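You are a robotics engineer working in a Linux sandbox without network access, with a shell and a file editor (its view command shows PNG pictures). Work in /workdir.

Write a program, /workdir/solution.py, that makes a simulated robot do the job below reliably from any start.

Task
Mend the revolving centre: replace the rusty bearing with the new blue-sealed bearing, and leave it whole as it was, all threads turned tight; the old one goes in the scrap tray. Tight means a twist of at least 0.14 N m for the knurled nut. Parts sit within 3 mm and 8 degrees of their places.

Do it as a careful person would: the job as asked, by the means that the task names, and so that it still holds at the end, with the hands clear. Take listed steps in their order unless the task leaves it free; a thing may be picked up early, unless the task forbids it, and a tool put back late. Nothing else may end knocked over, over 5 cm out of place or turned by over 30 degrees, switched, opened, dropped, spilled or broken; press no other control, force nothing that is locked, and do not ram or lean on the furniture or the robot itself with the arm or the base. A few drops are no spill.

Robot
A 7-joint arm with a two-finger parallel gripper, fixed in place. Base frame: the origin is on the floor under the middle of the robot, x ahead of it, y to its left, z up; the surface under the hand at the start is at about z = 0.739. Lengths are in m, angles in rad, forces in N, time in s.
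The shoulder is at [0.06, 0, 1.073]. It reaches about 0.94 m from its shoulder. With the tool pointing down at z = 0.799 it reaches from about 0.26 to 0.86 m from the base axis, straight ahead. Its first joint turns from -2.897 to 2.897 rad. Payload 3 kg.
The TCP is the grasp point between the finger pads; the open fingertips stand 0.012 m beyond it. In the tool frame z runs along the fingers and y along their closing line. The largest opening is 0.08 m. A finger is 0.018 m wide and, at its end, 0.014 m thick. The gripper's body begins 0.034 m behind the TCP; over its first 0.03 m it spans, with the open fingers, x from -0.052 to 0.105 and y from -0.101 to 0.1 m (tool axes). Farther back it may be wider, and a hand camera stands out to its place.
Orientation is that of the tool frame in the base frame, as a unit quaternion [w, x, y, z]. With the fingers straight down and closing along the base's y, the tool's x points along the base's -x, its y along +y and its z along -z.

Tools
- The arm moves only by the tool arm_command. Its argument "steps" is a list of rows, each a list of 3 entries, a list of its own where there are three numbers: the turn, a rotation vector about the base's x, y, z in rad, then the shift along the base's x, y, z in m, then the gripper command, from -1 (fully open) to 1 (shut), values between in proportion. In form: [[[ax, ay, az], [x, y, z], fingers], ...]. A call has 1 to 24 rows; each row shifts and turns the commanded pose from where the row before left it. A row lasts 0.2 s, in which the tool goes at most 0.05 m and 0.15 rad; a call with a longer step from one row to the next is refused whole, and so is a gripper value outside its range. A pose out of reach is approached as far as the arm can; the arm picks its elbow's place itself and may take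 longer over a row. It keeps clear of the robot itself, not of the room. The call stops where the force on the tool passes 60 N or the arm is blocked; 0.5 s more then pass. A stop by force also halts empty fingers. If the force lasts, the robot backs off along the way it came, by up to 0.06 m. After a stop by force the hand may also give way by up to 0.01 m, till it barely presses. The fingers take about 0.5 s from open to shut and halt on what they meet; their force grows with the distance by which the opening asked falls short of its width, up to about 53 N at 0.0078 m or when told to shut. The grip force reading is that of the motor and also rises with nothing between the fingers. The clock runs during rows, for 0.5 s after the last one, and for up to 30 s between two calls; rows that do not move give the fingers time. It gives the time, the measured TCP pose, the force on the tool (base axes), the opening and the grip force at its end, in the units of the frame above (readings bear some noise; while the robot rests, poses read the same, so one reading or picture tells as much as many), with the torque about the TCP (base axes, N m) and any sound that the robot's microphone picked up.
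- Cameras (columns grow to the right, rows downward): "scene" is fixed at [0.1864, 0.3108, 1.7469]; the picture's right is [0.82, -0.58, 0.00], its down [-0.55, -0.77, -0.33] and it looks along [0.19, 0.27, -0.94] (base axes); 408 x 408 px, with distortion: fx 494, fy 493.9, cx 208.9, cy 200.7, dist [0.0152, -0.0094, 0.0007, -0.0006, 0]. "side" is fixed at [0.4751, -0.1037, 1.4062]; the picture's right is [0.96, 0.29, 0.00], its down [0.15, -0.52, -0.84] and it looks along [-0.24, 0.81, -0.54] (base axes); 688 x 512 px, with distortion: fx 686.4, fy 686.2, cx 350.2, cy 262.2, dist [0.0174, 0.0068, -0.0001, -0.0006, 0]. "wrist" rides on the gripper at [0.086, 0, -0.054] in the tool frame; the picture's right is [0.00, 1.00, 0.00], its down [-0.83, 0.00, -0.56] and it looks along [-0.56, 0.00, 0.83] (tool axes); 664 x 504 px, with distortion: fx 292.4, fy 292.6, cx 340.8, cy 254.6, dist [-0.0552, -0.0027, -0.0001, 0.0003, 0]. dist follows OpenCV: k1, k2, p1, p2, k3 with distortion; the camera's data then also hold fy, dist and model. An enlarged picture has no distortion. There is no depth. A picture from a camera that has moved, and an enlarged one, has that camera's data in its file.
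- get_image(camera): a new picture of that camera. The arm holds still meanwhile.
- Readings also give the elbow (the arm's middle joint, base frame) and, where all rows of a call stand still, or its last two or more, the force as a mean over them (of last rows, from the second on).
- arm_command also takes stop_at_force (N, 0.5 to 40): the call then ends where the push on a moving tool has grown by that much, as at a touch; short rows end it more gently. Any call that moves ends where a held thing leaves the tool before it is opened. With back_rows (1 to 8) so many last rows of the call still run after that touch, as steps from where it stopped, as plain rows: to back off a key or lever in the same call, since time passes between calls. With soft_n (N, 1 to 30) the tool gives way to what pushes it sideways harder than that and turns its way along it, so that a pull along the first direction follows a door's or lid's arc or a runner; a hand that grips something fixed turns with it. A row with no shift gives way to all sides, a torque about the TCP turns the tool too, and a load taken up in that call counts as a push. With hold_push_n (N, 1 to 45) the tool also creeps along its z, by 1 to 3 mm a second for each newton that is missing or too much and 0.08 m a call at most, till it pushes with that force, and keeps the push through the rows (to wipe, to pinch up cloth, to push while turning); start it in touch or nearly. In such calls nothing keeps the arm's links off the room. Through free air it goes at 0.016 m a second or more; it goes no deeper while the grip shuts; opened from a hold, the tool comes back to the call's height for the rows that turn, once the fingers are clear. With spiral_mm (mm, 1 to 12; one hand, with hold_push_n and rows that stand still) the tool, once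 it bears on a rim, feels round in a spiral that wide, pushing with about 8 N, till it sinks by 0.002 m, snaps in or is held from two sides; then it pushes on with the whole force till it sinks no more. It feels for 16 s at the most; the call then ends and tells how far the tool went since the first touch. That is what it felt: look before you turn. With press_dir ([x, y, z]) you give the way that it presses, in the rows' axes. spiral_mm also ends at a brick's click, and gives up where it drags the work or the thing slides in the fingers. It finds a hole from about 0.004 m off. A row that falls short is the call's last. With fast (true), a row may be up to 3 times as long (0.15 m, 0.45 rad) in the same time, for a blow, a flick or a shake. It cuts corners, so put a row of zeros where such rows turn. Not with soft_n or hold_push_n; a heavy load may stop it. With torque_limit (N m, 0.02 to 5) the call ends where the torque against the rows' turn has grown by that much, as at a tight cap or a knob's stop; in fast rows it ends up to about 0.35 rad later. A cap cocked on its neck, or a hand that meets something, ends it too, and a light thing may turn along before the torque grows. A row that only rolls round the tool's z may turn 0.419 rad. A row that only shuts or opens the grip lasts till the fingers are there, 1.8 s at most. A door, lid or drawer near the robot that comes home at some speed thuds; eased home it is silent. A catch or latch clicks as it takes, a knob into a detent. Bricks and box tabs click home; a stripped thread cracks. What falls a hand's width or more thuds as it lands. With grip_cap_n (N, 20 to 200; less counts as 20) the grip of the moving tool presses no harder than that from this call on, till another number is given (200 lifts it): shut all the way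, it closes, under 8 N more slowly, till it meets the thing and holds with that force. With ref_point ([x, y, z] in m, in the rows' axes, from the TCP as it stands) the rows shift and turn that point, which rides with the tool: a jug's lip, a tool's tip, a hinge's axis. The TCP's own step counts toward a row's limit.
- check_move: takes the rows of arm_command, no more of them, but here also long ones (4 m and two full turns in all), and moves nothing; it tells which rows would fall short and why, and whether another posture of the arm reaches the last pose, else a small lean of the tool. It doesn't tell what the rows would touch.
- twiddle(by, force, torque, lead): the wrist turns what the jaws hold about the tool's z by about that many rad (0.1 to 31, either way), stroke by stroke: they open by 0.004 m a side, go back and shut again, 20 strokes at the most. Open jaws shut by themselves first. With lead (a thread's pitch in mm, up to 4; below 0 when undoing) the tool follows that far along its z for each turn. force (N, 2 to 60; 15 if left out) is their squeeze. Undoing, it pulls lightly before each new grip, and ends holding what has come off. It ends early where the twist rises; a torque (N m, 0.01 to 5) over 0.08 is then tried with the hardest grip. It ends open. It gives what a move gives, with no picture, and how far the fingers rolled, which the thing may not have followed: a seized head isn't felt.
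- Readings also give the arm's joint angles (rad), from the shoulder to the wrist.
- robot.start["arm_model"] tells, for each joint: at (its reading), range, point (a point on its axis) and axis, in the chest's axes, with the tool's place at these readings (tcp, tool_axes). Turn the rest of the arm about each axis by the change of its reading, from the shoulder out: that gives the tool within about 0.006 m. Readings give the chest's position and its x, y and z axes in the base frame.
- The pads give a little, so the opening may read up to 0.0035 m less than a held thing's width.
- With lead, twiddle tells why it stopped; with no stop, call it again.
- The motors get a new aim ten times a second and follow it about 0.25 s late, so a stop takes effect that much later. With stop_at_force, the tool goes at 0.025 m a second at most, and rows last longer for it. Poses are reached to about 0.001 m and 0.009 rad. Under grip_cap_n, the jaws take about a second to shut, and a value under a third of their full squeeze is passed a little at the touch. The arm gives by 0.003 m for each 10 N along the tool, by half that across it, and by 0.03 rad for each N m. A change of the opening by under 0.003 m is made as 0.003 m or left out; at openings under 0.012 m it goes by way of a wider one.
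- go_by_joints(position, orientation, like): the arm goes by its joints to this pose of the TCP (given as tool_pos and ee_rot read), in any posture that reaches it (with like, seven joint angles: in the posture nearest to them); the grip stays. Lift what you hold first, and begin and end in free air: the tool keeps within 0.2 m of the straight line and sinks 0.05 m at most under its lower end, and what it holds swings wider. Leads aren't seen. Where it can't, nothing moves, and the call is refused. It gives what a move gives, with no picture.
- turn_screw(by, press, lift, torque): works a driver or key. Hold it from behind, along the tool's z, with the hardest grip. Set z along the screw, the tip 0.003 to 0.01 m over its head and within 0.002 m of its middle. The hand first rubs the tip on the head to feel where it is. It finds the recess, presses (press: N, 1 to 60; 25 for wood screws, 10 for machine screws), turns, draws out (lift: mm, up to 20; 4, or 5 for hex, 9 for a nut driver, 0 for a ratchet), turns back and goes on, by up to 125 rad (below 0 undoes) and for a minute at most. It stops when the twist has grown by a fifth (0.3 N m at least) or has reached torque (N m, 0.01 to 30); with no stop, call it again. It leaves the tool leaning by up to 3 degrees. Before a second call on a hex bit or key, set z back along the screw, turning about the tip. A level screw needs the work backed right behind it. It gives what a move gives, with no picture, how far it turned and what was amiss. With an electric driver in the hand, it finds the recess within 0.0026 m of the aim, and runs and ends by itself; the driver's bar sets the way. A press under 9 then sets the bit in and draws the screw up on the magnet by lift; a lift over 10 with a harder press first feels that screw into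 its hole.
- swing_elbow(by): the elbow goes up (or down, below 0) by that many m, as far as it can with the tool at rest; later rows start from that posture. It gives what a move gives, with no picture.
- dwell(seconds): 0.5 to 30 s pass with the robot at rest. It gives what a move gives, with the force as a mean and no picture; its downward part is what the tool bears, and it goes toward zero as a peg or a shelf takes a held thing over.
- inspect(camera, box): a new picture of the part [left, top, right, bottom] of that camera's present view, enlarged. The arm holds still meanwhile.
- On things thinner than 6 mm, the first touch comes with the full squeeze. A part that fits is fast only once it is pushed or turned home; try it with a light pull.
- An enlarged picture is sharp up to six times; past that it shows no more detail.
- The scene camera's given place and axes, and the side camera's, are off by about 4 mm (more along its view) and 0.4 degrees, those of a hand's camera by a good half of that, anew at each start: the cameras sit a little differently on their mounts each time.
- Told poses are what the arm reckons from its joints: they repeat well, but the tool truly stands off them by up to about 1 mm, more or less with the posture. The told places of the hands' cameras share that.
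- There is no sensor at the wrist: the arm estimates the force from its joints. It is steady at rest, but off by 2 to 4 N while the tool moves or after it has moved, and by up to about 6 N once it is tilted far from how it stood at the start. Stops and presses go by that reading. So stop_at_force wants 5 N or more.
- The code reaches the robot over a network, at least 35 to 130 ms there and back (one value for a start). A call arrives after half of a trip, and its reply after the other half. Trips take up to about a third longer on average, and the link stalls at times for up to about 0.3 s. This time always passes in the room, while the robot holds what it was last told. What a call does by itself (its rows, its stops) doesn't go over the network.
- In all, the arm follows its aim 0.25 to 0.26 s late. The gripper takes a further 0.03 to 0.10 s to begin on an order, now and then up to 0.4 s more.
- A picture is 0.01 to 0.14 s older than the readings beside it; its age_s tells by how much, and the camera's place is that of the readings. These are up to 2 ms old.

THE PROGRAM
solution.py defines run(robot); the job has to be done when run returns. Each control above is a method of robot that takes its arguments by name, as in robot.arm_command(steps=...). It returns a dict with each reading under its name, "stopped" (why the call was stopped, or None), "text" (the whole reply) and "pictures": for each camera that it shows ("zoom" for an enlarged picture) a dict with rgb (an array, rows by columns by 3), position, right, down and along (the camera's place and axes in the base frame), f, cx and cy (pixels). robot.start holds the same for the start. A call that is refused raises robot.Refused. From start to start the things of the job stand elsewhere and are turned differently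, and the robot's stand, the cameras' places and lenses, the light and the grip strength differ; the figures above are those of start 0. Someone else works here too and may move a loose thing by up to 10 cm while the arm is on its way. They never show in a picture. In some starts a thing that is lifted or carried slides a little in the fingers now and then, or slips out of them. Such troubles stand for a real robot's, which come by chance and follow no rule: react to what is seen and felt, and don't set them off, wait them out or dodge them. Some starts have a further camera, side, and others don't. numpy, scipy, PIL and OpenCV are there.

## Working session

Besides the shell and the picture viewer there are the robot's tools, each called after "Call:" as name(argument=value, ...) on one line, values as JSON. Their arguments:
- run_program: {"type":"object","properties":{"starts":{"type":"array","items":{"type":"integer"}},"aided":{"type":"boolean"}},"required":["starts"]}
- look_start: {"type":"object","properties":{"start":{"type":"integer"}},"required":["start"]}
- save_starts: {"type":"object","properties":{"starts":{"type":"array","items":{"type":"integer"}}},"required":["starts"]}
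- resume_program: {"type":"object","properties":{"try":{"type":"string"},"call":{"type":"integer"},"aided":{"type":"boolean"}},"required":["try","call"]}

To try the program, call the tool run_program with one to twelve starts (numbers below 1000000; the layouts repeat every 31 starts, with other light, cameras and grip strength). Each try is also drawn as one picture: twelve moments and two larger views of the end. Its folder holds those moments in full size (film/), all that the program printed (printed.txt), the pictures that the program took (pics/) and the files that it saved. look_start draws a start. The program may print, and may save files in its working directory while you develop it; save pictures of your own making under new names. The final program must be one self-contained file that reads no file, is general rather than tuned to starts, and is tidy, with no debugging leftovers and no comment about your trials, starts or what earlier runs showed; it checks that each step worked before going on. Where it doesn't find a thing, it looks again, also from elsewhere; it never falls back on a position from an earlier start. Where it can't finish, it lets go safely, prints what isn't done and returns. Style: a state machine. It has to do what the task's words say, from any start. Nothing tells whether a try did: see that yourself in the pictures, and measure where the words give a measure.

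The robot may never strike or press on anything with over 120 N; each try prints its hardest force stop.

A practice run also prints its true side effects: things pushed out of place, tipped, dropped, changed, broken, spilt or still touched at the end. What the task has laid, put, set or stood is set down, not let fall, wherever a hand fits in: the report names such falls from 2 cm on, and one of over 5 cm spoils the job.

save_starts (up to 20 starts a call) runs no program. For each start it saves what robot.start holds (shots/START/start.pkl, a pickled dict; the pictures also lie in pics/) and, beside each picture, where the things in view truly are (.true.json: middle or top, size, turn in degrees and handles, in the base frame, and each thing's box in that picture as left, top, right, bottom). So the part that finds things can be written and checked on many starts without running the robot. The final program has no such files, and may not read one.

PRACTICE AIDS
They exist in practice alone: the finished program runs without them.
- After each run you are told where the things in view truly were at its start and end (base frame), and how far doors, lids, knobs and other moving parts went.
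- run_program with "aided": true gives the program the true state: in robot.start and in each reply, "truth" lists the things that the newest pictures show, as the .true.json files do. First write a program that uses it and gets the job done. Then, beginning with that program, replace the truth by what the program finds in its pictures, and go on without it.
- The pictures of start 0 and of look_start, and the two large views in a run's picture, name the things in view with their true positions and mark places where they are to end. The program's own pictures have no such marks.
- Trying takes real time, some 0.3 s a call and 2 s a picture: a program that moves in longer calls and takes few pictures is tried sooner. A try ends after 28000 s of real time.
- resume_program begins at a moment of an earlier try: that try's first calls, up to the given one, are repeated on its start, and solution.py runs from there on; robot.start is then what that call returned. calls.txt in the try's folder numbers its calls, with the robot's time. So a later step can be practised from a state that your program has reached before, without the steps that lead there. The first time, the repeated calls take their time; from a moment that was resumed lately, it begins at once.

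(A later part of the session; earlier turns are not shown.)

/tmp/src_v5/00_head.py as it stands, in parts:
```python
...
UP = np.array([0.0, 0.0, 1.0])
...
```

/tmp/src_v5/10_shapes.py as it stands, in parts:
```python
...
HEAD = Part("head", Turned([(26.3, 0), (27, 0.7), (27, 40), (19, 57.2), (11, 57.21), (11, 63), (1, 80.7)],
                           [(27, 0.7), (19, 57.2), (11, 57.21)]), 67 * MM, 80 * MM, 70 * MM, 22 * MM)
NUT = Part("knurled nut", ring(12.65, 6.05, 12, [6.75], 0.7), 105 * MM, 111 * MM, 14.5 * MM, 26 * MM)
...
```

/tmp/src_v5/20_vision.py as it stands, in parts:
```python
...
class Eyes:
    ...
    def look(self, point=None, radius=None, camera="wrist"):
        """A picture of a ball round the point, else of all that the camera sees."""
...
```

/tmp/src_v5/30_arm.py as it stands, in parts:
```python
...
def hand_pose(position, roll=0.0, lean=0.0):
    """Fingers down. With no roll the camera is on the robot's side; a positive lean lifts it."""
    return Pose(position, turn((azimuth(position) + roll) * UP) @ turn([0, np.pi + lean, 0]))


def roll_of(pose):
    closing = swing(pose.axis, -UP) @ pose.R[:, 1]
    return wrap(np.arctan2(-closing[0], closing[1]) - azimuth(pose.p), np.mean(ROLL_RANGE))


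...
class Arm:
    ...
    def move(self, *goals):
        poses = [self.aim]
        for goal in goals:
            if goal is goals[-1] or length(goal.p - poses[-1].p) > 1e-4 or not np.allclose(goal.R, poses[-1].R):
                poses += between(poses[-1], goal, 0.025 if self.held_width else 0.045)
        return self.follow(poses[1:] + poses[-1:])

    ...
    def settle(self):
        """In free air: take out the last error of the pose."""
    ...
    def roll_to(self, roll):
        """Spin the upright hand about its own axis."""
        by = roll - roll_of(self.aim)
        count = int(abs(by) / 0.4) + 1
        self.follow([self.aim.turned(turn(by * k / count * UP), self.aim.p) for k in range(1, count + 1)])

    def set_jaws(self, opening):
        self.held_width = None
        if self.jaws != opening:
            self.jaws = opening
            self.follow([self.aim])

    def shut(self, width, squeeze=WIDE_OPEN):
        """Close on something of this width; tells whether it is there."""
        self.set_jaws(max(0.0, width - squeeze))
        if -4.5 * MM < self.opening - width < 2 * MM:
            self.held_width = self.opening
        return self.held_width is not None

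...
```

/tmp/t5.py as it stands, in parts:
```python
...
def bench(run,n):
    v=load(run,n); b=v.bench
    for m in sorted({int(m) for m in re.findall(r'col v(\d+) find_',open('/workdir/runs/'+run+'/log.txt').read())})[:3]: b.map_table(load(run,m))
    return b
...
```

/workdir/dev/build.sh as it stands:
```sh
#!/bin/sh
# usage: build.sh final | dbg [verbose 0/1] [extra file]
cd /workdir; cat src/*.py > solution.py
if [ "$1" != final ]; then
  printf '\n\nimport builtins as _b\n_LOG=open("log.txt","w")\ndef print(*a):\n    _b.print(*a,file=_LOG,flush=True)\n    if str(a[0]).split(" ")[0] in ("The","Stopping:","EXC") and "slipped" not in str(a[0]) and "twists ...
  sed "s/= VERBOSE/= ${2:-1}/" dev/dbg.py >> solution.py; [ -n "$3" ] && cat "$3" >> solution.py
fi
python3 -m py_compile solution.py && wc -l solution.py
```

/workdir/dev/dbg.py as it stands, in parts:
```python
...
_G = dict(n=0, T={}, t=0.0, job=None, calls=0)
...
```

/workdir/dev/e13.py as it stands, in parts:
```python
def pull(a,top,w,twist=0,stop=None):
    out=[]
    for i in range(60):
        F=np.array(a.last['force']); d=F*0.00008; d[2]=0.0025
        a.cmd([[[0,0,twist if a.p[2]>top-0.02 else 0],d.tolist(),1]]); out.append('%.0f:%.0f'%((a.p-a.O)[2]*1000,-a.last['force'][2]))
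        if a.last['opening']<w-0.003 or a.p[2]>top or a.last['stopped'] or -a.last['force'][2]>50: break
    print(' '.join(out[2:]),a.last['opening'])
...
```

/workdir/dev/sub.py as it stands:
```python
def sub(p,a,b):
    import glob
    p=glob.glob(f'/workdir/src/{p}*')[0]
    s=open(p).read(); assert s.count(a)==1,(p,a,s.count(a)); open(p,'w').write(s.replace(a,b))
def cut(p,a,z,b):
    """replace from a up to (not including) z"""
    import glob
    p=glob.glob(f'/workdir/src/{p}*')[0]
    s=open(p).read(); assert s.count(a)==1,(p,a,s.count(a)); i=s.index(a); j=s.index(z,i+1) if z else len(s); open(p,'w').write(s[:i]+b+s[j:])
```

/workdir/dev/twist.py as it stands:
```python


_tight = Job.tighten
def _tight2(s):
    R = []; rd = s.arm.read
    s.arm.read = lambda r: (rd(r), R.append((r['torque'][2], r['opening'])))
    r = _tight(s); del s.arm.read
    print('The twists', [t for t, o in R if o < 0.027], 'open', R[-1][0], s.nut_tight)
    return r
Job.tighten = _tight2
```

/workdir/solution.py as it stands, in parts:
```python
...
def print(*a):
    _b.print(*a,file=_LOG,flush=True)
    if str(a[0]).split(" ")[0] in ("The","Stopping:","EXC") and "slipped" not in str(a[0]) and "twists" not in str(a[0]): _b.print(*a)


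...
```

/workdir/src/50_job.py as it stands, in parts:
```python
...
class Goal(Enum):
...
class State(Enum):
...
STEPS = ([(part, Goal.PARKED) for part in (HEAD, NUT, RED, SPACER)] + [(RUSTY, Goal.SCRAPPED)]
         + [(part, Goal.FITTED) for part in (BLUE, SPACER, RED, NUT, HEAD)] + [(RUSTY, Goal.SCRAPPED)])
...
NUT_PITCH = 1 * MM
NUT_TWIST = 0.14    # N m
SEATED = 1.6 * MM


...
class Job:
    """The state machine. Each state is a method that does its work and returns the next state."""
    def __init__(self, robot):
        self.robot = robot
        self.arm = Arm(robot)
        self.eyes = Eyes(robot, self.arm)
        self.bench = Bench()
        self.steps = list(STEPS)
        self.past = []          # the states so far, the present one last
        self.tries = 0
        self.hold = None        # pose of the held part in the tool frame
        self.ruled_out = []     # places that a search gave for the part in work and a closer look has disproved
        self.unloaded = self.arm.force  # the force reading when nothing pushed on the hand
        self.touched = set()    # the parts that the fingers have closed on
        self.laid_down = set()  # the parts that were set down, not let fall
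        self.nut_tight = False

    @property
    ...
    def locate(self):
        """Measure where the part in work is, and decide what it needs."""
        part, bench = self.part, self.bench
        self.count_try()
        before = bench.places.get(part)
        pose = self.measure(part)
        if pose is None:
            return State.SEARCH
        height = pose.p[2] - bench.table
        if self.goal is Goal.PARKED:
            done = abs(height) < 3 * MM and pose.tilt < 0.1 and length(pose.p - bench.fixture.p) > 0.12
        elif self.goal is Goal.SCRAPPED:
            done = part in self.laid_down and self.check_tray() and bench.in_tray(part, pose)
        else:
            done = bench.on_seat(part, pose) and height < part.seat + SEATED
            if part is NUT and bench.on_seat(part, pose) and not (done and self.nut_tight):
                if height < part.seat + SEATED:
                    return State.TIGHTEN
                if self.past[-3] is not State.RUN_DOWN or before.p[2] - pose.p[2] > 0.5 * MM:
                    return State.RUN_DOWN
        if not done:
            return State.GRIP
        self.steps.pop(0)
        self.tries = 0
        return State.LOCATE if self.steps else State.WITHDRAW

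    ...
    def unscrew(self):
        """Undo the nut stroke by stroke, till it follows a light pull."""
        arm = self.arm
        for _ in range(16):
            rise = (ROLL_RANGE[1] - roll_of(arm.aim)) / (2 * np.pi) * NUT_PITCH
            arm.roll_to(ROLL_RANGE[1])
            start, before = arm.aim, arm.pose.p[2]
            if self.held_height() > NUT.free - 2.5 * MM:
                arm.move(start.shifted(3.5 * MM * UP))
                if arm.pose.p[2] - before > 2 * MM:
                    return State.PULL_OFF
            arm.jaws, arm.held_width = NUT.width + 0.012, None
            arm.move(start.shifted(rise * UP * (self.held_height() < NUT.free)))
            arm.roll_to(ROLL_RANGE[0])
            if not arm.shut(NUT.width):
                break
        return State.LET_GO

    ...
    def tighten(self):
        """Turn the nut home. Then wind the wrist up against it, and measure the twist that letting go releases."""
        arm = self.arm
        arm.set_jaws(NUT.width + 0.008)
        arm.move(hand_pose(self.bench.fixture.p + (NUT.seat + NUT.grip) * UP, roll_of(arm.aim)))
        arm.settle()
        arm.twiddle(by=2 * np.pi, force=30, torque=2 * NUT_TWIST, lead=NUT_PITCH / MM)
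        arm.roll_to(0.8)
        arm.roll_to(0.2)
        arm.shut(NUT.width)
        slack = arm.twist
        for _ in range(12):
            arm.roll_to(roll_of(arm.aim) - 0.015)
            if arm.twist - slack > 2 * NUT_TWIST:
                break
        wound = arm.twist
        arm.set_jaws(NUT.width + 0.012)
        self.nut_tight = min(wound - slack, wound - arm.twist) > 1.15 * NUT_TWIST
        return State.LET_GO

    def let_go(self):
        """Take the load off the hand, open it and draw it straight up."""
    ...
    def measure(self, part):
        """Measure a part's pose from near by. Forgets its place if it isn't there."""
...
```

Call:
run_program(starts=[1024,1025,1027,1033], aided=true)

```text
start 1024: the program ran to its end; ended at 176 s after 214 calls; force stops 0; side effects: none; picture: runs/037_start1024/film.png
truly, at the start (base frame, m): blue-sealed bearing middle [0.606, 0.299, 0.75], turned 157.0 degrees; centre head middle [0.508, 0.579, 0.851], turned -56.0 degrees; scrap top [0.588, 0.463, 0.75], turned 20.0 degrees
truly, at the end (base frame, m): blue-sealed bearing middle [0.606, 0.299, 0.75], turned 157.0 degrees; bearing spacer middle [0.507, 0.579, 0.831], turned -56.0 degrees; red-sealed bearing middle [0.507, 0.579, 0.844], turned -56.0 degrees; centre head middle [0.368, 0.499, 0.784], turned -50.0 degrees; knurled nut middle [0.508, 0.579, 0.856], turned -49.0 degrees; rusty bearing middle [0.508, 0.579, 0.817], turned -56.0 degrees; scrap top [0.588, 0.463, 0.75], turned 20.0 degrees; scrap tray middle [0.588, 0.463, 0.761], turned 20.0 degrees; centre leaflet middle [0.739, 0.627, 0.876], turned -53.0 degrees
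The control+ 0.02@0.004 0.02@0.005 -0.03@0.014 -0.02@0.024 0.01@0.033 0.01@0.049 0.04@0.056 0.02@0.065 0.02@0.074 0.02@0.087 0.01@0.096 yaw -39.0 z 0.856
The control- 0.01@0.096 0.02@0.087 0.04@0.078 0.03@0.069 0.05@0.060 0.08@0.047 0.06@0.038 0.09@0.029 0.04@0.020 0.10@0.011 0.14@-0.005 yaw -39.0 z 0.856
The undo0 0.15@-0.002 0.09@0.004 0.09@0.013 0.07@0.022 0.07@0.035 0.05@0.044 0.06@0.053 0.10@0.085 0.13@0.118 0.14@0.144 0.10@0.175 0.06@0.205 0.01@0.234 0.08@0.267 0.02@0.292 0.05@0.325 0.13@0.352 0.06@0.391 0.01@0.415 0.07@0.443 -0.06@0.475 yaw -12.0 z 0.856
The do1 -0.06@0.475 0.07@0.456 0.14@0.439 0.09@0.421 0.07@0.398 0.03@0.381 -0.04@0.358 -0.03@0.341 0.02@0.318 0.03@0.299 0.00@0.276 0.03@0.260 0.10@0.236 0.07@0.220 0.10@0.201 0.08@0.175 0.14@0.160 0.08@0.137 0.05@0.119 0.10@0.099 0.09@0.081 0.09@0.058 0.06@0.040 0.05@0.017 0.08@-0.001 0.06@-0.023 0.03@-0.041 0.06@-0.064 0.01@-0.082 -0.05@-0.104 0.04@-0.121 0.10@-0.143 0.09@-0.160 0.06@-0.184 0.06@-0.203 0.06@-0.227 -0.01@-0.244 0.03@-0.258 -0.02@-0.284 -0.01@-0.306 -0.01@-0.323 yaw -58.0 z 0.856
The undo1 -0.01@-0.323 0.02@-0.315 0.05@-0.306 -0.01@-0.298 -0.08@-0.288 -0.06@-0.282 0.02@-0.266 0.05@-0.235 0.06@-0.208 0.03@-0.180 0.09@-0.147 0.06@-0.117 0.17@-0.088 -0.02@-0.056 0.05@-0.029 0.04@0.001 0.07@0.032 -0.08@0.062 0.01@0.096 0.09@0.128 0.08@0.154 yaw -30.0 z 0.856
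The do2 0.08@0.154 0.00@0.137 -0.05@0.115 0.07@0.096 0.06@0.074 0.01@0.058 -0.02@0.038 0.03@0.015 0.02@-0.002 0.03@-0.025 0.02@-0.041 0.07@-0.065 0.02@-0.080 0.00@-0.106 0.08@-0.123 0.09@-0.145 0.06@-0.163 0.04@-0.186 0.01@-0.203 0.02@-0.227 0.10@-0.244 0.02@-0.266 0.00@-0.284 0.02@-0.304 0.05@-0.328 0.09@-0.344 0.11@-0.367 0.07@-0.383 0.07@-0.408 0.14@-0.423 0.04@-0.447 0.05@-0.464 0.04@-0.487 0.01@-0.505 0.06@-0.525 0.09@-0.548 0.05@-0.566 0.15@-0.584 0.18@-0.611 0.04@-0.627 0.08@-0.645 yaw -76.0 z 0.856
The undo2 0.08@-0.645 0.10@-0.637 0.08@-0.627 0.08@-0.619 0.11@-0.611 0.07@-0.600 0.06@-0.592 0.06@-0.562 0.02@-0.529 -0.11@-0.497 -0.03@-0.472 0.07@-0.442 -0.07@-0.412 -0.05@-0.381 -0.09@-0.350 0.08@-0.319 0.03@-0.288 0.11@-0.261 0.00@-0.228 0.07@-0.203 0.07@-0.171 yaw -49.0 z 0.856

start 1025: the program ran to its end; ended at 188 s after 206 calls; force stops 0; side effects: none; picture: runs/037_start1025/film.png
truly, at the start (base frame, m): blue-sealed bearing middle [0.499, 0.701, 0.745], turned -61.0 degrees; centre head middle [0.486, 0.581, 0.847], turned -56.0 degrees; scrap top [0.688, 0.356, 0.745], turned -56.0 degrees
truly, at the end (base frame, m): blue-sealed bearing middle [0.499, 0.701, 0.745], turned -61.0 degrees; bearing spacer middle [0.486, 0.581, 0.826], turned -56.0 degrees; red-sealed bearing middle [0.486, 0.581, 0.839], turned -56.0 degrees; centre head middle [0.345, 0.501, 0.78], turned -50.0 degrees; knurled nut middle [0.486, 0.581, 0.851], turned -29.0 degrees; rusty bearing middle [0.486, 0.581, 0.812], turned -56.0 degrees; scrap top [0.688, 0.356, 0.745], turned -56.0 degrees; centre leaflet middle [0.664, 0.749, 0.872], turned -63.0 degrees; scrap tray middle [0.688, 0.356, 0.757], turned -56.0 degrees
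The control+ -0.01@-0.000 -0.02@0.006 -0.04@0.015 -0.02@0.023 -0.01@0.040 0.00@0.046 0.01@0.055 0.00@0.065 0.01@0.074 -0.01@0.089 0.01@0.098 yaw -56.0 z 0.851
The control- 0.01@0.098 -0.03@0.086 -0.10@0.079 -0.10@0.070 -0.05@0.060 0.03@0.047 -0.05@0.038 -0.04@0.029 -0.06@0.020 -0.03@0.011 -0.04@-0.003 yaw -56.0 z 0.851
The undo0 -0.06@-0.003 -0.21@-0.001 -0.23@0.011 -0.17@0.026 -0.19@0.031 -0.27@0.040 -0.31@0.054 -0.28@0.081 -0.21@0.110 -0.18@0.141 -0.20@0.174 -0.06@0.202 -0.15@0.236 -0.07@0.260 0.01@0.290 0.00@0.326 -0.01@0.353 -0.06@0.383 -0.08@0.414 0.03@0.448 -0.04@0.477 yaw -28.0 z 0.851
The do1 -0.04@0.477 0.01@0.460 -0.04@0.443 -0.06@0.421 -0.09@0.400 0.00@0.379 0.02@0.364 -0.03@0.344 -0.04@0.324 0.15@0.301 0.02@0.282 0.19@0.260 0.03@0.241 0.07@0.221 0.07@0.205 0.09@0.179 0.05@0.164 0.00@0.141 0.07@0.123 0.17@0.100 0.14@0.084 0.10@0.060 0.15@0.047 0.17@0.022 0.04@-0.000 0.10@-0.016 0.09@-0.039 0.03@-0.061 0.23@-0.081 0.25@-0.098 0.38@-0.113 yaw -56.0 z 0.851
The undo1 0.38@-0.113 0.10@-0.113 -0.12@-0.107 -0.13@-0.103 -0.17@-0.089 -0.18@-0.078 -0.18@-0.074 -0.23@-0.041 -0.27@-0.010 -0.24@0.020 -0.25@0.053 -0.26@0.076 -0.17@0.110 -0.11@0.144 -0.18@0.171 -0.15@0.202 -0.15@0.231 -0.03@0.265 0.07@0.290 -0.07@0.327 -0.03@0.353 yaw -29.0 z 0.851
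The do2 -0.03@0.353 -0.02@0.336 0.02@0.319 0.00@0.297 0.03@0.279 0.05@0.257 0.04@0.241 0.02@0.216 0.05@0.198 0.08@0.180 0.08@0.155 0.17@0.141 0.07@0.116 0.10@0.102 0.11@0.076 0.18@0.060 0.05@0.038 0.15@0.022 0.07@-0.001 0.10@-0.023 0.18@-0.044 0.12@-0.056 -0.08@-0.078 -0.02@-0.101 0.11@-0.120 0.21@-0.136 0.24@-0.153 0.32@-0.173 0.40@-0.193 0.39@-0.217 0.41@-0.228 0.39@-0.255 0.46@-0.274 0.35@-0.296 0.26@-0.313 0.24@-0.336 0.25@-0.359 0.28@-0.378 0.20@-0.400 0.09@-0.423 0.08@-0.448 yaw -56.0 z 0.851
The undo2 0.08@-0.448 -0.23@-0.444 -0.17@-0.431 -0.18@-0.427 -0.11@-0.413 -0.14@-0.407 -0.18@-0.394 -0.06@-0.363 -0.14@-0.333 -0.09@-0.300 -0.15@-0.277 -0.15@-0.243 -0.17@-0.211 -0.13@-0.178 -0.10@-0.153 -0.12@-0.118 -0.25@-0.092 -0.20@-0.063 0.02@-0.027 -0.06@-0.001 -0.14@0.031 yaw -29.0 z 0.851

start 1027: the program ran to its end; ended at 186 s after 208 calls; force stops 0; side effects: none; picture: runs/037_start1027/film.png
truly, at the start (base frame, m): blue-sealed bearing middle [0.475, 0.527, 0.756], turned -157.0 degrees; centre head middle [0.422, 0.692, 0.857], turned -54.0 degrees; scrap top [0.631, 0.474, 0.756], turned -54.0 degrees
truly, at the end (base frame, m): blue-sealed bearing middle [0.485, 0.524, 0.756], turned -155.0 degrees; bearing spacer middle [0.422, 0.692, 0.837], turned -54.0 degrees; red-sealed bearing middle [0.422, 0.692, 0.85], turned -54.0 degrees; centre head middle [0.62, 0.29, 0.79], turned 40.0 degrees; knurled nut middle [0.422, 0.692, 0.861], turned -27.0 degrees; rusty bearing middle [0.422, 0.692, 0.823], turned -54.0 degrees; scrap top [0.631, 0.474, 0.756], turned -54.0 degrees; centre leaflet middle [0.574, 0.841, 0.883], turned -74.0 degrees; scrap tray middle [0.631, 0.474, 0.767], turned -54.0 degrees
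The control+ -0.01@0.001 0.07@0.007 0.05@0.014 0.08@0.030 0.08@0.037 0.13@0.049 0.11@0.056 0.08@0.066 0.12@0.080 0.09@0.088 0.17@0.097 yaw -54.0 z 0.861
The control- 0.17@0.097 0.11@0.088 -0.03@0.081 -0.05@0.071 -0.01@0.062 -0.04@0.053 0.07@0.038 -0.03@0.028 0.04@0.021 0.10@0.011 0.08@0.002 yaw -54.0 z 0.861
The undo0 0.13@0.003 -0.07@0.008 -0.07@0.012 -0.07@0.025 -0.08@0.036 -0.06@0.038 -0.08@0.051 -0.11@0.081 -0.11@0.115 -0.07@0.146 -0.14@0.179 -0.09@0.204 0.12@0.239 0.01@0.265 0.07@0.290 0.15@0.327 -0.01@0.359 0.03@0.388 0.12@0.414 0.02@0.449 0.04@0.475 yaw -28.0 z 0.861
The do1 0.04@0.475 0.12@0.460 0.12@0.446 0.21@0.424 0.10@0.402 0.08@0.383 0.06@0.364 0.13@0.343 0.23@0.323 0.27@0.303 0.28@0.285 0.20@0.262 0.26@0.245 0.32@0.221 yaw -43.0 z 0.861
The undo1 0.32@0.221 0.08@0.225 0.10@0.231 0.02@0.245 0.05@0.252 0.04@0.262 0.03@0.272 0.00@0.309 -0.04@0.336 0.05@0.364 0.01@0.394 0.08@0.424 0.19@0.458 0.20@0.489 0.08@0.514 0.07@0.547 0.12@0.572 0.12@0.612 0.04@0.637 0.09@0.663 0.05@0.696 yaw -16.0 z 0.862
The do2 0.05@0.696 0.10@0.677 0.08@0.660 0.14@0.642 0.04@0.620 0.15@0.601 0.03@0.576 0.02@0.558 0.12@0.540 0.14@0.514 0.09@0.497 0.16@0.480 0.15@0.458 0.15@0.442 0.13@0.419 0.14@0.398 0.13@0.383 0.02@0.361 0.05@0.343 0.12@0.323 0.19@0.299 0.19@0.280 0.21@0.265 0.19@0.238 0.21@0.225 0.12@0.199 0.22@0.182 0.18@0.162 0.19@0.136 0.25@0.125 0.26@0.100 0.21@0.079 0.18@0.063 0.26@0.041 0.32@0.022 0.36@0.005 0.34@-0.011 0.41@-0.035 0.47@-0.055 0.38@-0.077 0.31@-0.096 yaw -54.0 z 0.861
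The undo2 0.31@-0.096 0.10@-0.096 -0.06@-0.090 -0.04@-0.078 -0.03@-0.071 -0.06@-0.060 -0.09@-0.051 -0.10@-0.020 -0.05@0.015 -0.10@0.037 -0.03@0.072 0.01@0.103 -0.05@0.129 -0.12@0.161 -0.08@0.194 0.01@0.222 -0.02@0.252 0.04@0.281 0.05@0.312 0.12@0.340 0.10@0.370 yaw -27.0 z 0.861

start 1033: the program ran to its end; ended at 179 s after 212 calls; force stops 0; side effects: none; picture: runs/037_start1033/film.png
truly, at the start (base frame, m): blue-sealed bearing middle [0.418, 0.422, 0.737], turned -34.0 degrees; centre head middle [0.454, 0.662, 0.839], turned -60.0 degrees; scrap top [0.562, 0.508, 0.737], turned 102.0 degrees
truly, at the end (base frame, m): blue-sealed bearing middle [0.418, 0.422, 0.737], turned -34.0 degrees; bearing spacer middle [0.454, 0.662, 0.818], turned -60.0 degrees; red-sealed bearing middle [0.454, 0.662, 0.831], turned -60.0 degrees; centre head middle [0.294, 0.603, 0.772], turned -50.0 degrees; knurled nut middle [0.454, 0.662, 0.844], turned 92.0 degrees; rusty bearing middle [0.454, 0.662, 0.804], turned -60.0 degrees; scrap top [0.562, 0.508, 0.737], turned 102.0 degrees; scrap tray middle [0.562, 0.508, 0.749], turned 102.0 degrees; centre leaflet middle [0.658, 0.793, 0.864], turned -64.0 degrees
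The control+ 0.13@0.001 0.01@0.006 -0.02@0.015 -0.03@0.029 -0.09@0.039 -0.05@0.048 -0.08@0.057 -0.07@0.064 -0.04@0.080 -0.07@0.090 -0.05@0.097 yaw 102.0 z 0.844
The control- -0.05@0.097 -0.07@0.087 -0.06@0.078 -0.05@0.071 -0.01@0.061 -0.02@0.048 -0.02@0.036 -0.01@0.031 0.04@0.022 0.05@0.013 0.08@-0.003 yaw 102.0 z 0.844
The undo0 0.08@-0.003 0.07@0.006 0.07@0.014 0.06@0.029 0.06@0.036 0.07@0.045 0.03@0.052 0.06@0.090 0.03@0.119 -0.04@0.145 -0.01@0.175 -0.01@0.205 -0.07@0.238 -0.05@0.270 -0.05@0.295 0.00@0.327 0.03@0.355 -0.01@0.386 -0.04@0.416 0.00@0.446 0.00@0.477 yaw 130.0 z 0.845
The do1 0.00@0.477 0.03@0.459 -0.04@0.442 -0.03@0.420 0.00@0.399 0.00@0.378 0.03@0.359 -0.02@0.337 -0.01@0.321 -0.01@0.298 -0.07@0.280 -0.07@0.263 0.00@0.240 -0.04@0.223 -0.04@0.200 -0.06@0.183 -0.02@0.159 -0.01@0.142 0.05@0.118 0.00@0.100 0.04@0.078 0.02@0.059 -0.01@0.036 0.00@0.020 0.00@-0.005 0.03@-0.021 0.02@-0.045 -0.01@-0.063 0.05@-0.080 0.09@-0.103 0.10@-0.119 0.14@-0.143 0.08@-0.161 0.05@-0.183 -0.03@-0.203 0.01@-0.220 0.00@-0.242 0.03@-0.259 -0.07@-0.285 -0.03@-0.303 -0.06@-0.324 yaw 84.0 z 0.844
The undo1 -0.06@-0.324 -0.07@-0.315 -0.07@-0.309 -0.05@-0.300 -0.01@-0.283 -0.04@-0.277 -0.07@-0.268 -0.04@-0.240 0.08@-0.209 0.03@-0.176 0.05@-0.148 0.03@-0.114 0.03@-0.088 0.04@-0.056 0.09@-0.026 0.09@0.004 -0.01@0.033 -0.04@0.064 0.02@0.093 0.01@0.123 -0.02@0.156 yaw 111.0 z 0.844
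The do2 -0.02@0.156 0.03@0.138 -0.03@0.116 -0.01@0.097 0.04@0.074 0.01@0.057 0.03@0.039 0.04@0.015 0.04@-0.002 0.03@-0.024 0.06@-0.042 0.10@-0.067 0.09@-0.081 0.04@-0.105 0.03@-0.123 0.04@-0.146 0.02@-0.164 -0.03@-0.185 -0.06@-0.203 -0.04@-0.220 -0.05@-0.244 -0.04@-0.261 -0.01@-0.285 -0.04@-0.303 0.06@-0.326 0.06@-0.343 0.02@-0.366 0.05@-0.383 0.02@-0.408 -0.02@-0.423 0.01@-0.448 -0.02@-0.465 -0.01@-0.483 -0.01@-0.506 0.00@-0.523 -0.03@-0.546 -0.07@-0.564 -0.03@-0.585 -0.01@-0.609 -0.03@-0.626 -0.05@-0.644 yaw 65.0 z 0.844
The undo2 -0.05@-0.644 -0.06@-0.644 -0.03@-0.630 -0.09@-0.622 -0.10@-0.612 -0.07@-0.599 -0.06@-0.589 -0.11@-0.556 -0.06@-0.532 -0.07@-0.498 0.02@-0.473 0.02@-0.442 -0.05@-0.404 -0.09@-0.379 -0.03@-0.351 -0.05@-0.320 -0.07@-0.289 -0.07@-0.258 -0.04@-0.232 -0.09@-0.199 -0.12@-0.170 yaw 92.0 z 0.844
```

```bash
cd /workdir
cat > dev/home.py <<'E'

STEPS[:] = [(HEAD, Goal.PARKED)]
def _wd2(s):
    s.steps = [(NUT, Goal.FITTED)]
    arm = s.arm
    def off():
        s.eyes.look(arm.pose.p, 0.02); T = _G['T']
        return round((T['knurled nut']['yaw'] - T['red-sealed bearing']['yaw'] + 30) % 360 - 30)
    s.measure(NUT)
    tw = arm.twiddle; L = []
    def tw2(**k):
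        tw(**k); L.append(off())
    arm.twiddle = tw2
    for k in range(6):
        if off() < 40:
            arm.set_jaws(NUT.width + 0.008)
            arm.move(hand_pose(s.bench.fixture.p + (NUT.seat + NUT.grip) * UP, 0.0)); arm.settle()
            arm.shut(NUT.width); arm.roll_to(0.8 + 0.3 * k); arm.set_jaws(NUT.width + 0.012); arm.roll_to(0.0); s.let_go()
        L.append('| from %d:' % off())
        for _ in range(4):
            s.tighten(); s.let_go(); L.append(off()); L.append('ok' if s.nut_tight else 'again')
            if s.nut_tight: break
    print('The nut', *L)
    s.steps = []
    return State.DONE
Job.withdraw = _wd2
E
dev/build.sh dbg 1 dev/home.py
```

```text
1580 solution.py
```

Call:
run_program(starts=[1024,1025,1026,1027,1028,1029,1030,1031,1032,1033,1034,1035], aided=true)

```text
start 1024: the program ran to its end; ended at 355 s after 235 calls; force stops 0; side effects: none; picture: runs/038_start1024/film.png
truly, at the start (base frame, m): blue-sealed bearing middle [0.606, 0.299, 0.75], turned 157.0 degrees; centre head middle [0.508, 0.579, 0.851], turned -56.0 degrees; scrap top [0.588, 0.463, 0.75], turned 20.0 degrees
truly, at the end (base frame, m): blue-sealed bearing middle [0.606, 0.299, 0.75], turned 157.0 degrees; bearing spacer middle [0.508, 0.579, 0.831], turned -56.0 degrees; red-sealed bearing middle [0.508, 0.579, 0.844], turned -56.0 degrees; centre head middle [0.348, 0.599, 0.784], turned -44.0 degrees; knurled nut middle [0.508, 0.579, 0.855], turned -56.0 degrees; rusty bearing middle [0.508, 0.579, 0.817], turned -56.0 degrees; scrap top [0.588, 0.463, 0.75], turned 20.0 degrees; scrap tray middle [0.588, 0.463, 0.761], turned 20.0 degrees; centre leaflet middle [0.739, 0.627, 0.876], turned -53.0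 degrees
The nut | from 63: 63 53 again 3 0 again 1 0 ok | from 63: 0 0 ok | from 80: 1 0 ok | from 98: 3 0 ok | from 114: 2 0 ok | from 132: 0 0 ok

start 1025: the program ran to its end; ended at 300 s after 185 calls; force stops 0; side effects: none; picture: runs/038_start1025/film.png
truly, at the start (base frame, m): blue-sealed bearing middle [0.499, 0.701, 0.745], turned -61.0 degrees; centre head middle [0.486, 0.581, 0.847], turned -56.0 degrees; scrap top [0.688, 0.356, 0.745], turned -56.0 degrees
truly, at the end (base frame, m): blue-sealed bearing middle [0.499, 0.701, 0.745], turned -61.0 degrees; bearing spacer middle [0.486, 0.581, 0.826], turned -56.0 degrees; red-sealed bearing middle [0.486, 0.581, 0.839], turned -56.0 degrees; centre head middle [0.347, 0.501, 0.78], turned -49.0 degrees; knurled nut middle [0.486, 0.581, 0.851], turned -56.0 degrees; rusty bearing middle [0.486, 0.581, 0.812], turned -56.0 degrees; scrap top [0.688, 0.356, 0.745], turned -56.0 degrees; centre leaflet middle [0.664, 0.749, 0.872], turned -63.0 degrees; scrap tray middle [0.688, 0.356, 0.757], turned -56.0 degrees
The nut | from 46: 0 0 ok | from 64: 0 0 ok | from 81: 0 0 ok | from 98: 0 0 ok | from 115: 0 0 ok | from 132: 0 0 ok

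start 1026: the program ran to its end; ended at 306 s after 187 calls; force stops 0; side effects: none; picture: runs/038_start1026/film.png
truly, at the start (base frame, m): blue-sealed bearing middle [0.393, -0.476, 0.74], turned -43.0 degrees; centre head middle [0.625, -0.358, 0.842], turned -140.0 degrees; scrap top [0.458, -0.332, 0.74], turned -103.0 degrees; scrap tray middle [0.458, -0.332, 0.752], turned -103.0 degrees
truly, at the end (base frame, m): blue-sealed bearing middle [0.393, -0.476, 0.74], turned -43.0 degrees; bearing spacer middle [0.625, -0.358, 0.821], turned -140.0 degrees; red-sealed bearing middle [0.625, -0.358, 0.834], turned -140.0 degrees; centre head middle [0.686, -0.217, 0.775], turned -126.0 degrees; knurled nut middle [0.625, -0.358, 0.846], turned -140.0 degrees; rusty bearing middle [0.625, -0.358, 0.807], turned -140.0 degrees; scrap top [0.458, -0.332, 0.74], turned -103.0 degrees; scrap tray middle [0.458, -0.332, 0.752], turned -103.0 degrees; centre leaflet middle [0.828, -0.535, 0.867], turned -150.0 degrees
The nut | from 46: 0 0 ok | from 63: 0 0 ok | from 81: 0 0 ok | from 98: 0 0 ok | from 115: 0 0 ok | from 132: 0 0 ok

start 1027: the program ran to its end; ended at 278 s after 205 calls; force stops 0; side effects: none; picture: runs/038_start1027/film.png
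truly, at the start (base frame, m): blue-sealed bearing middle [0.475, 0.527, 0.756], turned -157.0 degrees; centre head middle [0.422, 0.692, 0.857], turned -54.0 degrees; scrap top [0.631, 0.474, 0.756], turned -54.0 degrees
truly, at the end (base frame, m): blue-sealed bearing middle [0.475, 0.527, 0.756], turned -157.0 degrees; bearing spacer middle [0.422, 0.692, 0.837], turned -54.0 degrees; red-sealed bearing middle [0.422, 0.692, 0.85], turned -54.0 degrees; centre head middle [0.322, 0.572, 0.79], turned -51.0 degrees; knurled nut middle [0.422, 0.692, 0.861], turned -54.0 degrees; rusty bearing middle [0.422, 0.692, 0.823], turned -54.0 degrees; scrap top [0.631, 0.474, 0.756], turned -54.0 degrees; centre leaflet middle [0.574, 0.841, 0.883], turned -74.0 degrees; scrap tray middle [0.631, 0.474, 0.767], turned -54.0 degrees
The nut | from 46: 3 0 ok | from 63: 1 0 ok | from 80: 1 0 ok | from 97: 2 0 ok | from 115: 1 0 ok | from 132: 1 0 ok

start 1028: the program ran to its end; ended at 341 s after 218 calls; force stops 0; side effects: none; picture: runs/038_start1028/film.png
truly, at the start (base frame, m): blue-sealed bearing middle [0.36, 0.683, 0.743], turned -170.0 degrees; centre head middle [0.234, 0.767, 0.845], turned -40.0 degrees; scrap top [0.489, 0.605, 0.743], turned -40.0 degrees
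truly, at the end (base frame, m): blue-sealed bearing middle [0.36, 0.683, 0.743], turned -170.0 degrees; bearing spacer middle [0.234, 0.767, 0.824], turned -40.0 degrees; red-sealed bearing middle [0.234, 0.767, 0.837], turned -40.0 degrees; centre head middle [0.094, 0.706, 0.778], turned -31.0 degrees; knurled nut middle [0.234, 0.767, 0.849], turned -40.0 degrees; rusty bearing middle [0.234, 0.767, 0.81], turned -40.0 degrees; scrap top [0.489, 0.605, 0.743], turned -40.0 degrees; centre leaflet middle [0.298, 0.976, 0.87], turned -45.0 degrees; scrap tray middle [0.489, 0.605, 0.755], turned -40.0 degrees
The nut | from 221: 0 0 ok | from 63: 0 0 ok | from 81: 0 0 ok | from 97: 3 1 ok | from 116: 0 0 ok | from 132: 0 0 ok

start 1029: the program ran to its end; ended at 291 s after 201 calls; force stops 0; side effects: none; picture: runs/038_start1029/film.png
truly, at the start (base frame, m): blue-sealed bearing middle [0.507, 0.679, 0.745], turned 47.0 degrees; centre head middle [0.367, 0.689, 0.846], turned -49.0 degrees; scrap top [0.309, 0.554, 0.745], turned -118.0 degrees; scrap tray middle [0.309, 0.554, 0.756], turned -118.0 degrees
truly, at the end (base frame, m): blue-sealed bearing middle [0.507, 0.679, 0.745], turned 47.0 degrees; bearing spacer middle [0.367, 0.689, 0.826], turned -49.0 degrees; red-sealed bearing middle [0.366, 0.689, 0.839], turned -49.0 degrees; centre head middle [0.188, 0.708, 0.779], turned -36.0 degrees; knurled nut middle [0.367, 0.689, 0.85], turned -49.0 degrees; rusty bearing middle [0.367, 0.689, 0.812], turned -49.0 degrees; scrap top [0.309, 0.554, 0.745], turned -118.0 degrees; scrap tray middle [0.309, 0.554, 0.756], turned -118.0 degrees; centre leaflet middle [0.586, 0.888, 0.871], turned -50.0 degrees
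The nut | from 46: 2 0 ok | from 63: 3 0 ok | from 80: 3 0 ok | from 98: 3 0 ok | from 115: 2 0 ok | from 132: 3 0 ok

start 1030: the program ran to its end; ended at 293 s after 198 calls; force stops 0; side effects: none; picture: runs/038_start1030/film.png
truly, at the start (base frame, m): blue-sealed bearing middle [0.647, 0.337, 0.752], turned 20.0 degrees; centre head middle [0.598, 0.447, 0.853], turned -76.0 degrees; scrap top [0.482, 0.325, 0.752], turned -16.0 degrees; scrap tray middle [0.482, 0.325, 0.763], turned -16.0 degrees
truly, at the end (base frame, m): blue-sealed bearing middle [0.647, 0.337, 0.752], turned 20.0 degrees; bearing spacer middle [0.598, 0.447, 0.833], turned -76.0 degrees; red-sealed bearing middle [0.598, 0.447, 0.846], turned -76.0 degrees; centre head middle [0.458, 0.506, 0.786], turned -64.0 degrees; knurled nut middle [0.598, 0.447, 0.857], turned -76.0 degrees; rusty bearing middle [0.598, 0.447, 0.819], turned -76.0 degrees; scrap top [0.482, 0.325, 0.752], turned -16.0 degrees; scrap tray middle [0.482, 0.325, 0.763], turned -16.0 degrees; centre leaflet middle [0.841, 0.562, 0.878], turned -83.0 degrees
The nut | from 46: 2 0 ok | from 63: 1 0 ok | from 80: 0 0 ok | from 97: 0 0 ok | from 114: 0 0 ok | from 131: 2 0 ok

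start 1031: the program ran to its end; ended at 289 s after 172 calls; force stops 0; side effects: none; picture: runs/038_start1031/film.png
truly, at the start (base frame, m): blue-sealed bearing middle [0.424, 0.691, 0.739], turned -31.0 degrees; centre head middle [0.335, 0.677, 0.841], turned -32.0 degrees; scrap top [0.609, 0.55, 0.739], turned -32.0 degrees
truly, at the end (base frame, m): blue-sealed bearing middle [0.424, 0.691, 0.739], turned -31.0 degrees; bearing spacer middle [0.335, 0.677, 0.82], turned -32.0 degrees; red-sealed bearing middle [0.335, 0.677, 0.833], turned -32.0 degrees; centre head middle [0.195, 0.618, 0.774], turned -23.0 degrees; knurled nut middle [0.335, 0.677, 0.845], turned -31.0 degrees; rusty bearing middle [0.335, 0.677, 0.806], turned -32.0 degrees; scrap top [0.609, 0.55, 0.739], turned -32.0 degrees; centre leaflet middle [0.402, 0.936, 0.866], turned -42.0 degrees; scrap tray middle [0.609, 0.55, 0.751], turned -32.0 degrees
The nut | from 218: 0 0 ok | from 63: 1 0 ok | from 80: 1 0 ok | from 97: 0 0 ok | from 114: 0 0 ok | from 132: 2 1 ok

start 1032: the program ran to its end; ended at 348 s after 237 calls; force stops 0; side effects: none; picture: runs/038_start1032/film.png
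truly, at the start (base frame, m): blue-sealed bearing middle [0.483, 0.502, 0.751], turned -134.0 degrees; centre head middle [0.452, 0.606, 0.852], turned -54.0 degrees; scrap top [0.553, 0.366, 0.751], turned 155.0 degrees
truly, at the end (base frame, m): blue-sealed bearing middle [0.483, 0.502, 0.751], turned -134.0 degrees; bearing spacer middle [0.452, 0.606, 0.832], turned -54.0 degrees; red-sealed bearing middle [0.452, 0.606, 0.845], turned -54.0 degrees; centre head middle [0.292, 0.546, 0.785], turned -45.0 degrees; knurled nut middle [0.452, 0.606, 0.856], turned -54.0 degrees; rusty bearing middle [0.452, 0.606, 0.818], turned -54.0 degrees; scrap top [0.553, 0.366, 0.751], turned 155.0 degrees; centre leaflet middle [0.671, 0.649, 0.878], turned -57.0 degrees; scrap tray middle [0.553, 0.366, 0.762], turned 155.0 degrees
The nut | from 111: 110 100 again 0 0 ok | from 63: 3 1 again 2 0 ok | from 80: 1 0 ok | from 97: 0 0 ok | from 114: 2 0 ok | from 131: 1 0 ok

start 1033: the program ran to its end; ended at 329 s after 204 calls; force stops 0; side effects: none; picture: runs/038_start1033/film.png
truly, at the start (base frame, m): blue-sealed bearing middle [0.418, 0.422, 0.737], turned -34.0 degrees; centre head middle [0.454, 0.662, 0.839], turned -60.0 degrees; scrap top [0.562, 0.508, 0.737], turned 102.0 degrees
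truly, at the end (base frame, m): blue-sealed bearing middle [0.418, 0.422, 0.737], turned -34.0 degrees; bearing spacer middle [0.454, 0.662, 0.818], turned -60.0 degrees; red-sealed bearing middle [0.454, 0.662, 0.831], turned -60.0 degrees; centre head middle [0.294, 0.603, 0.772], turned -50.0 degrees; knurled nut middle [0.454, 0.662, 0.843], turned -60.0 degrees; rusty bearing middle [0.454, 0.662, 0.804], turned -60.0 degrees; scrap top [0.562, 0.508, 0.737], turned 102.0 degrees; scrap tray middle [0.562, 0.508, 0.749], turned 102.0 degrees; centre leaflet middle [0.658, 0.793, 0.864], turned -64.0 degrees
The nut | from 162: 162 152 again 1 0 ok | from 63: 1 0 ok | from 80: 0 0 ok | from 97: 1 0 ok | from 115: 0 0 ok | from 132: 0 0 ok

start 1034: the program ran to its end; ended at 331 s after 186 calls; force stops 0; side effects: none; picture: runs/038_start1034/film.png
truly, at the start (base frame, m): blue-sealed bearing middle [0.499, 0.538, 0.749], turned 89.0 degrees; centre head middle [0.418, 0.608, 0.85], turned -53.0 degrees; scrap top [0.632, 0.394, 0.749], turned -53.0 degrees; scrap tray middle [0.632, 0.394, 0.76], turned -53.0 degrees
truly, at the end (base frame, m): blue-sealed bearing middle [0.499, 0.538, 0.749], turned 89.0 degrees; bearing spacer middle [0.418, 0.608, 0.83], turned -53.0 degrees; red-sealed bearing middle [0.418, 0.608, 0.843], turned -53.0 degrees; centre head middle [0.358, 0.468, 0.783], turned -55.0 degrees; knurled nut middle [0.418, 0.608, 0.854], turned -53.0 degrees; rusty bearing middle [0.418, 0.608, 0.816], turned -53.0 degrees; scrap top [0.632, 0.394, 0.749], turned -53.0 degrees; centre leaflet middle [0.541, 0.813, 0.876], turned -58.0 degrees; scrap tray middle [0.632, 0.394, 0.76], turned -53.0 degrees
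The nut | from 317: 0 0 ok | from 64: 0 0 ok | from 81: 1 0 ok | from 98: 0 0 ok | from 115: 0 0 ok | from 132: 0 0 ok

start 1035: the program ran to its end; ended at 273 s after 197 calls; force stops 0; side effects: none; picture: runs/038_start1035/film.png
truly, at the start (base frame, m): blue-sealed bearing middle [0.255, 0.653, 0.743], turned -156.0 degrees; centre head middle [0.252, 0.762, 0.844], turned -35.0 degrees; scrap top [0.52, 0.622, 0.743], turned -35.0 degrees
truly, at the end (base frame, m): blue-sealed bearing middle [0.255, 0.653, 0.743], turned -156.0 degrees; bearing spacer middle [0.252, 0.762, 0.824], turned -35.0 degrees; red-sealed bearing middle [0.252, 0.762, 0.837], turned -35.0 degrees; centre head middle [0.112, 0.703, 0.777], turned -26.0 degrees; knurled nut middle [0.252, 0.762, 0.848], turned -35.0 degrees; rusty bearing middle [0.252, 0.762, 0.81], turned -35.0 degrees; scrap top [0.52, 0.622, 0.743], turned -35.0 degrees; centre leaflet middle [0.475, 0.938, 0.869], turned -36.0 degrees; scrap tray middle [0.52, 0.622, 0.754], turned -35.0 degrees
The nut | from 46: 2 0 ok | from 63: 1 0 ok | from 80: 0 0 ok | from 97: 2 0 ok | from 114: 0 0 ok | from 132: 1 0 ok
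```

```bash
cd /workdir && python3 - <<'E'
import sys; sys.path.insert(0,'dev')
from sub import *
sub('50',"        self.nut_tight = False\n","        self.found_tight = 0    # how many times in a row the nut has been found tight\n")
sub('50',"not (done and self.nut_tight):","not (done and self.found_tight >= TIGHT_CHECKS):")
sub('50',"NUT_TWIST = 0.14    # N m\n","NUT_TWIST = 0.14    # N m\nTIGHT_CHECKS = 2    # the arm's estimate of the twist is rough\n")
sub('50',"        self.nut_tight = min(wound - slack, wound - arm.twist) > 1.15 * NUT_TWIST\n",
"        tight = min(wound - slack, wound - arm.twist) > 1.15 * NUT_TWIST\n        self.found_tight = self.found_tight + 1 if tight else 0\n")
sub('50','''        """Undo the nut stroke by stroke, till it follows a light pull."""
        arm = self.arm
''','''        """Undo the nut stroke by stroke, till it follows a light pull."""
        arm = self.arm
        self.found_tight = 0
''')
E
cat > dev/audit.py <<'E'

_wd = Job.withdraw
def _wd2(s):
    if not _G.get('again'):
        _G['again'] = 1
        print('The head yaw', _G['T']['centre head']['yaw'], 'tilt', _G['T']['centre head']['tilt'], 'nut yaw before head', _G['T']['knurled nut']['yaw'], 'tightens', s.past.count(State.TIGHTEN))
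        s.steps = [(HEAD, Goal.PARKED)]
        return State.LOCATE
    s.steps = [(NUT, Goal.FITTED)]
    arm = s.arm
    def yaw():
        s.eyes.look(arm.pose.p, 0.02); return _G['T']['knurled nut']['yaw']
    s.measure(NUT); a = yaw()
    arm.set_jaws(NUT.width + 0.008)
    arm.move(hand_pose(s.bench.fixture.p + (NUT.seat + NUT.grip) * UP, 0.0)); arm.settle()
    arm.shut(NUT.width)
    for _ in range(10): arm.roll_to(roll_of(arm.aim) - 0.04)
    arm.set_jaws(NUT.width + 0.012); s.let_go()
    print('The nut yaw after head', a, 'after 23 more degrees of the hand', yaw())
    print('The stack', [(k[:4], round((t['centre'][2] - s.bench.table) * 1e3, 1), t['tilt']) for k, t in _G['T'].items() if k in ('blue-sealed bearing', 'bearing spacer', 'red-sealed bearing', 'knurled nut')])
    s.steps = []
    return _wd(s)
Job.withdraw = _wd2
E
sed -i 's/s.nut_tight/s.found_tight/' dev/twist.py dev/home.py
awk 'length>120' src/*.py; dev/build.sh dbg 1 dev/audit.py
```

```text
1580 solution.py
```

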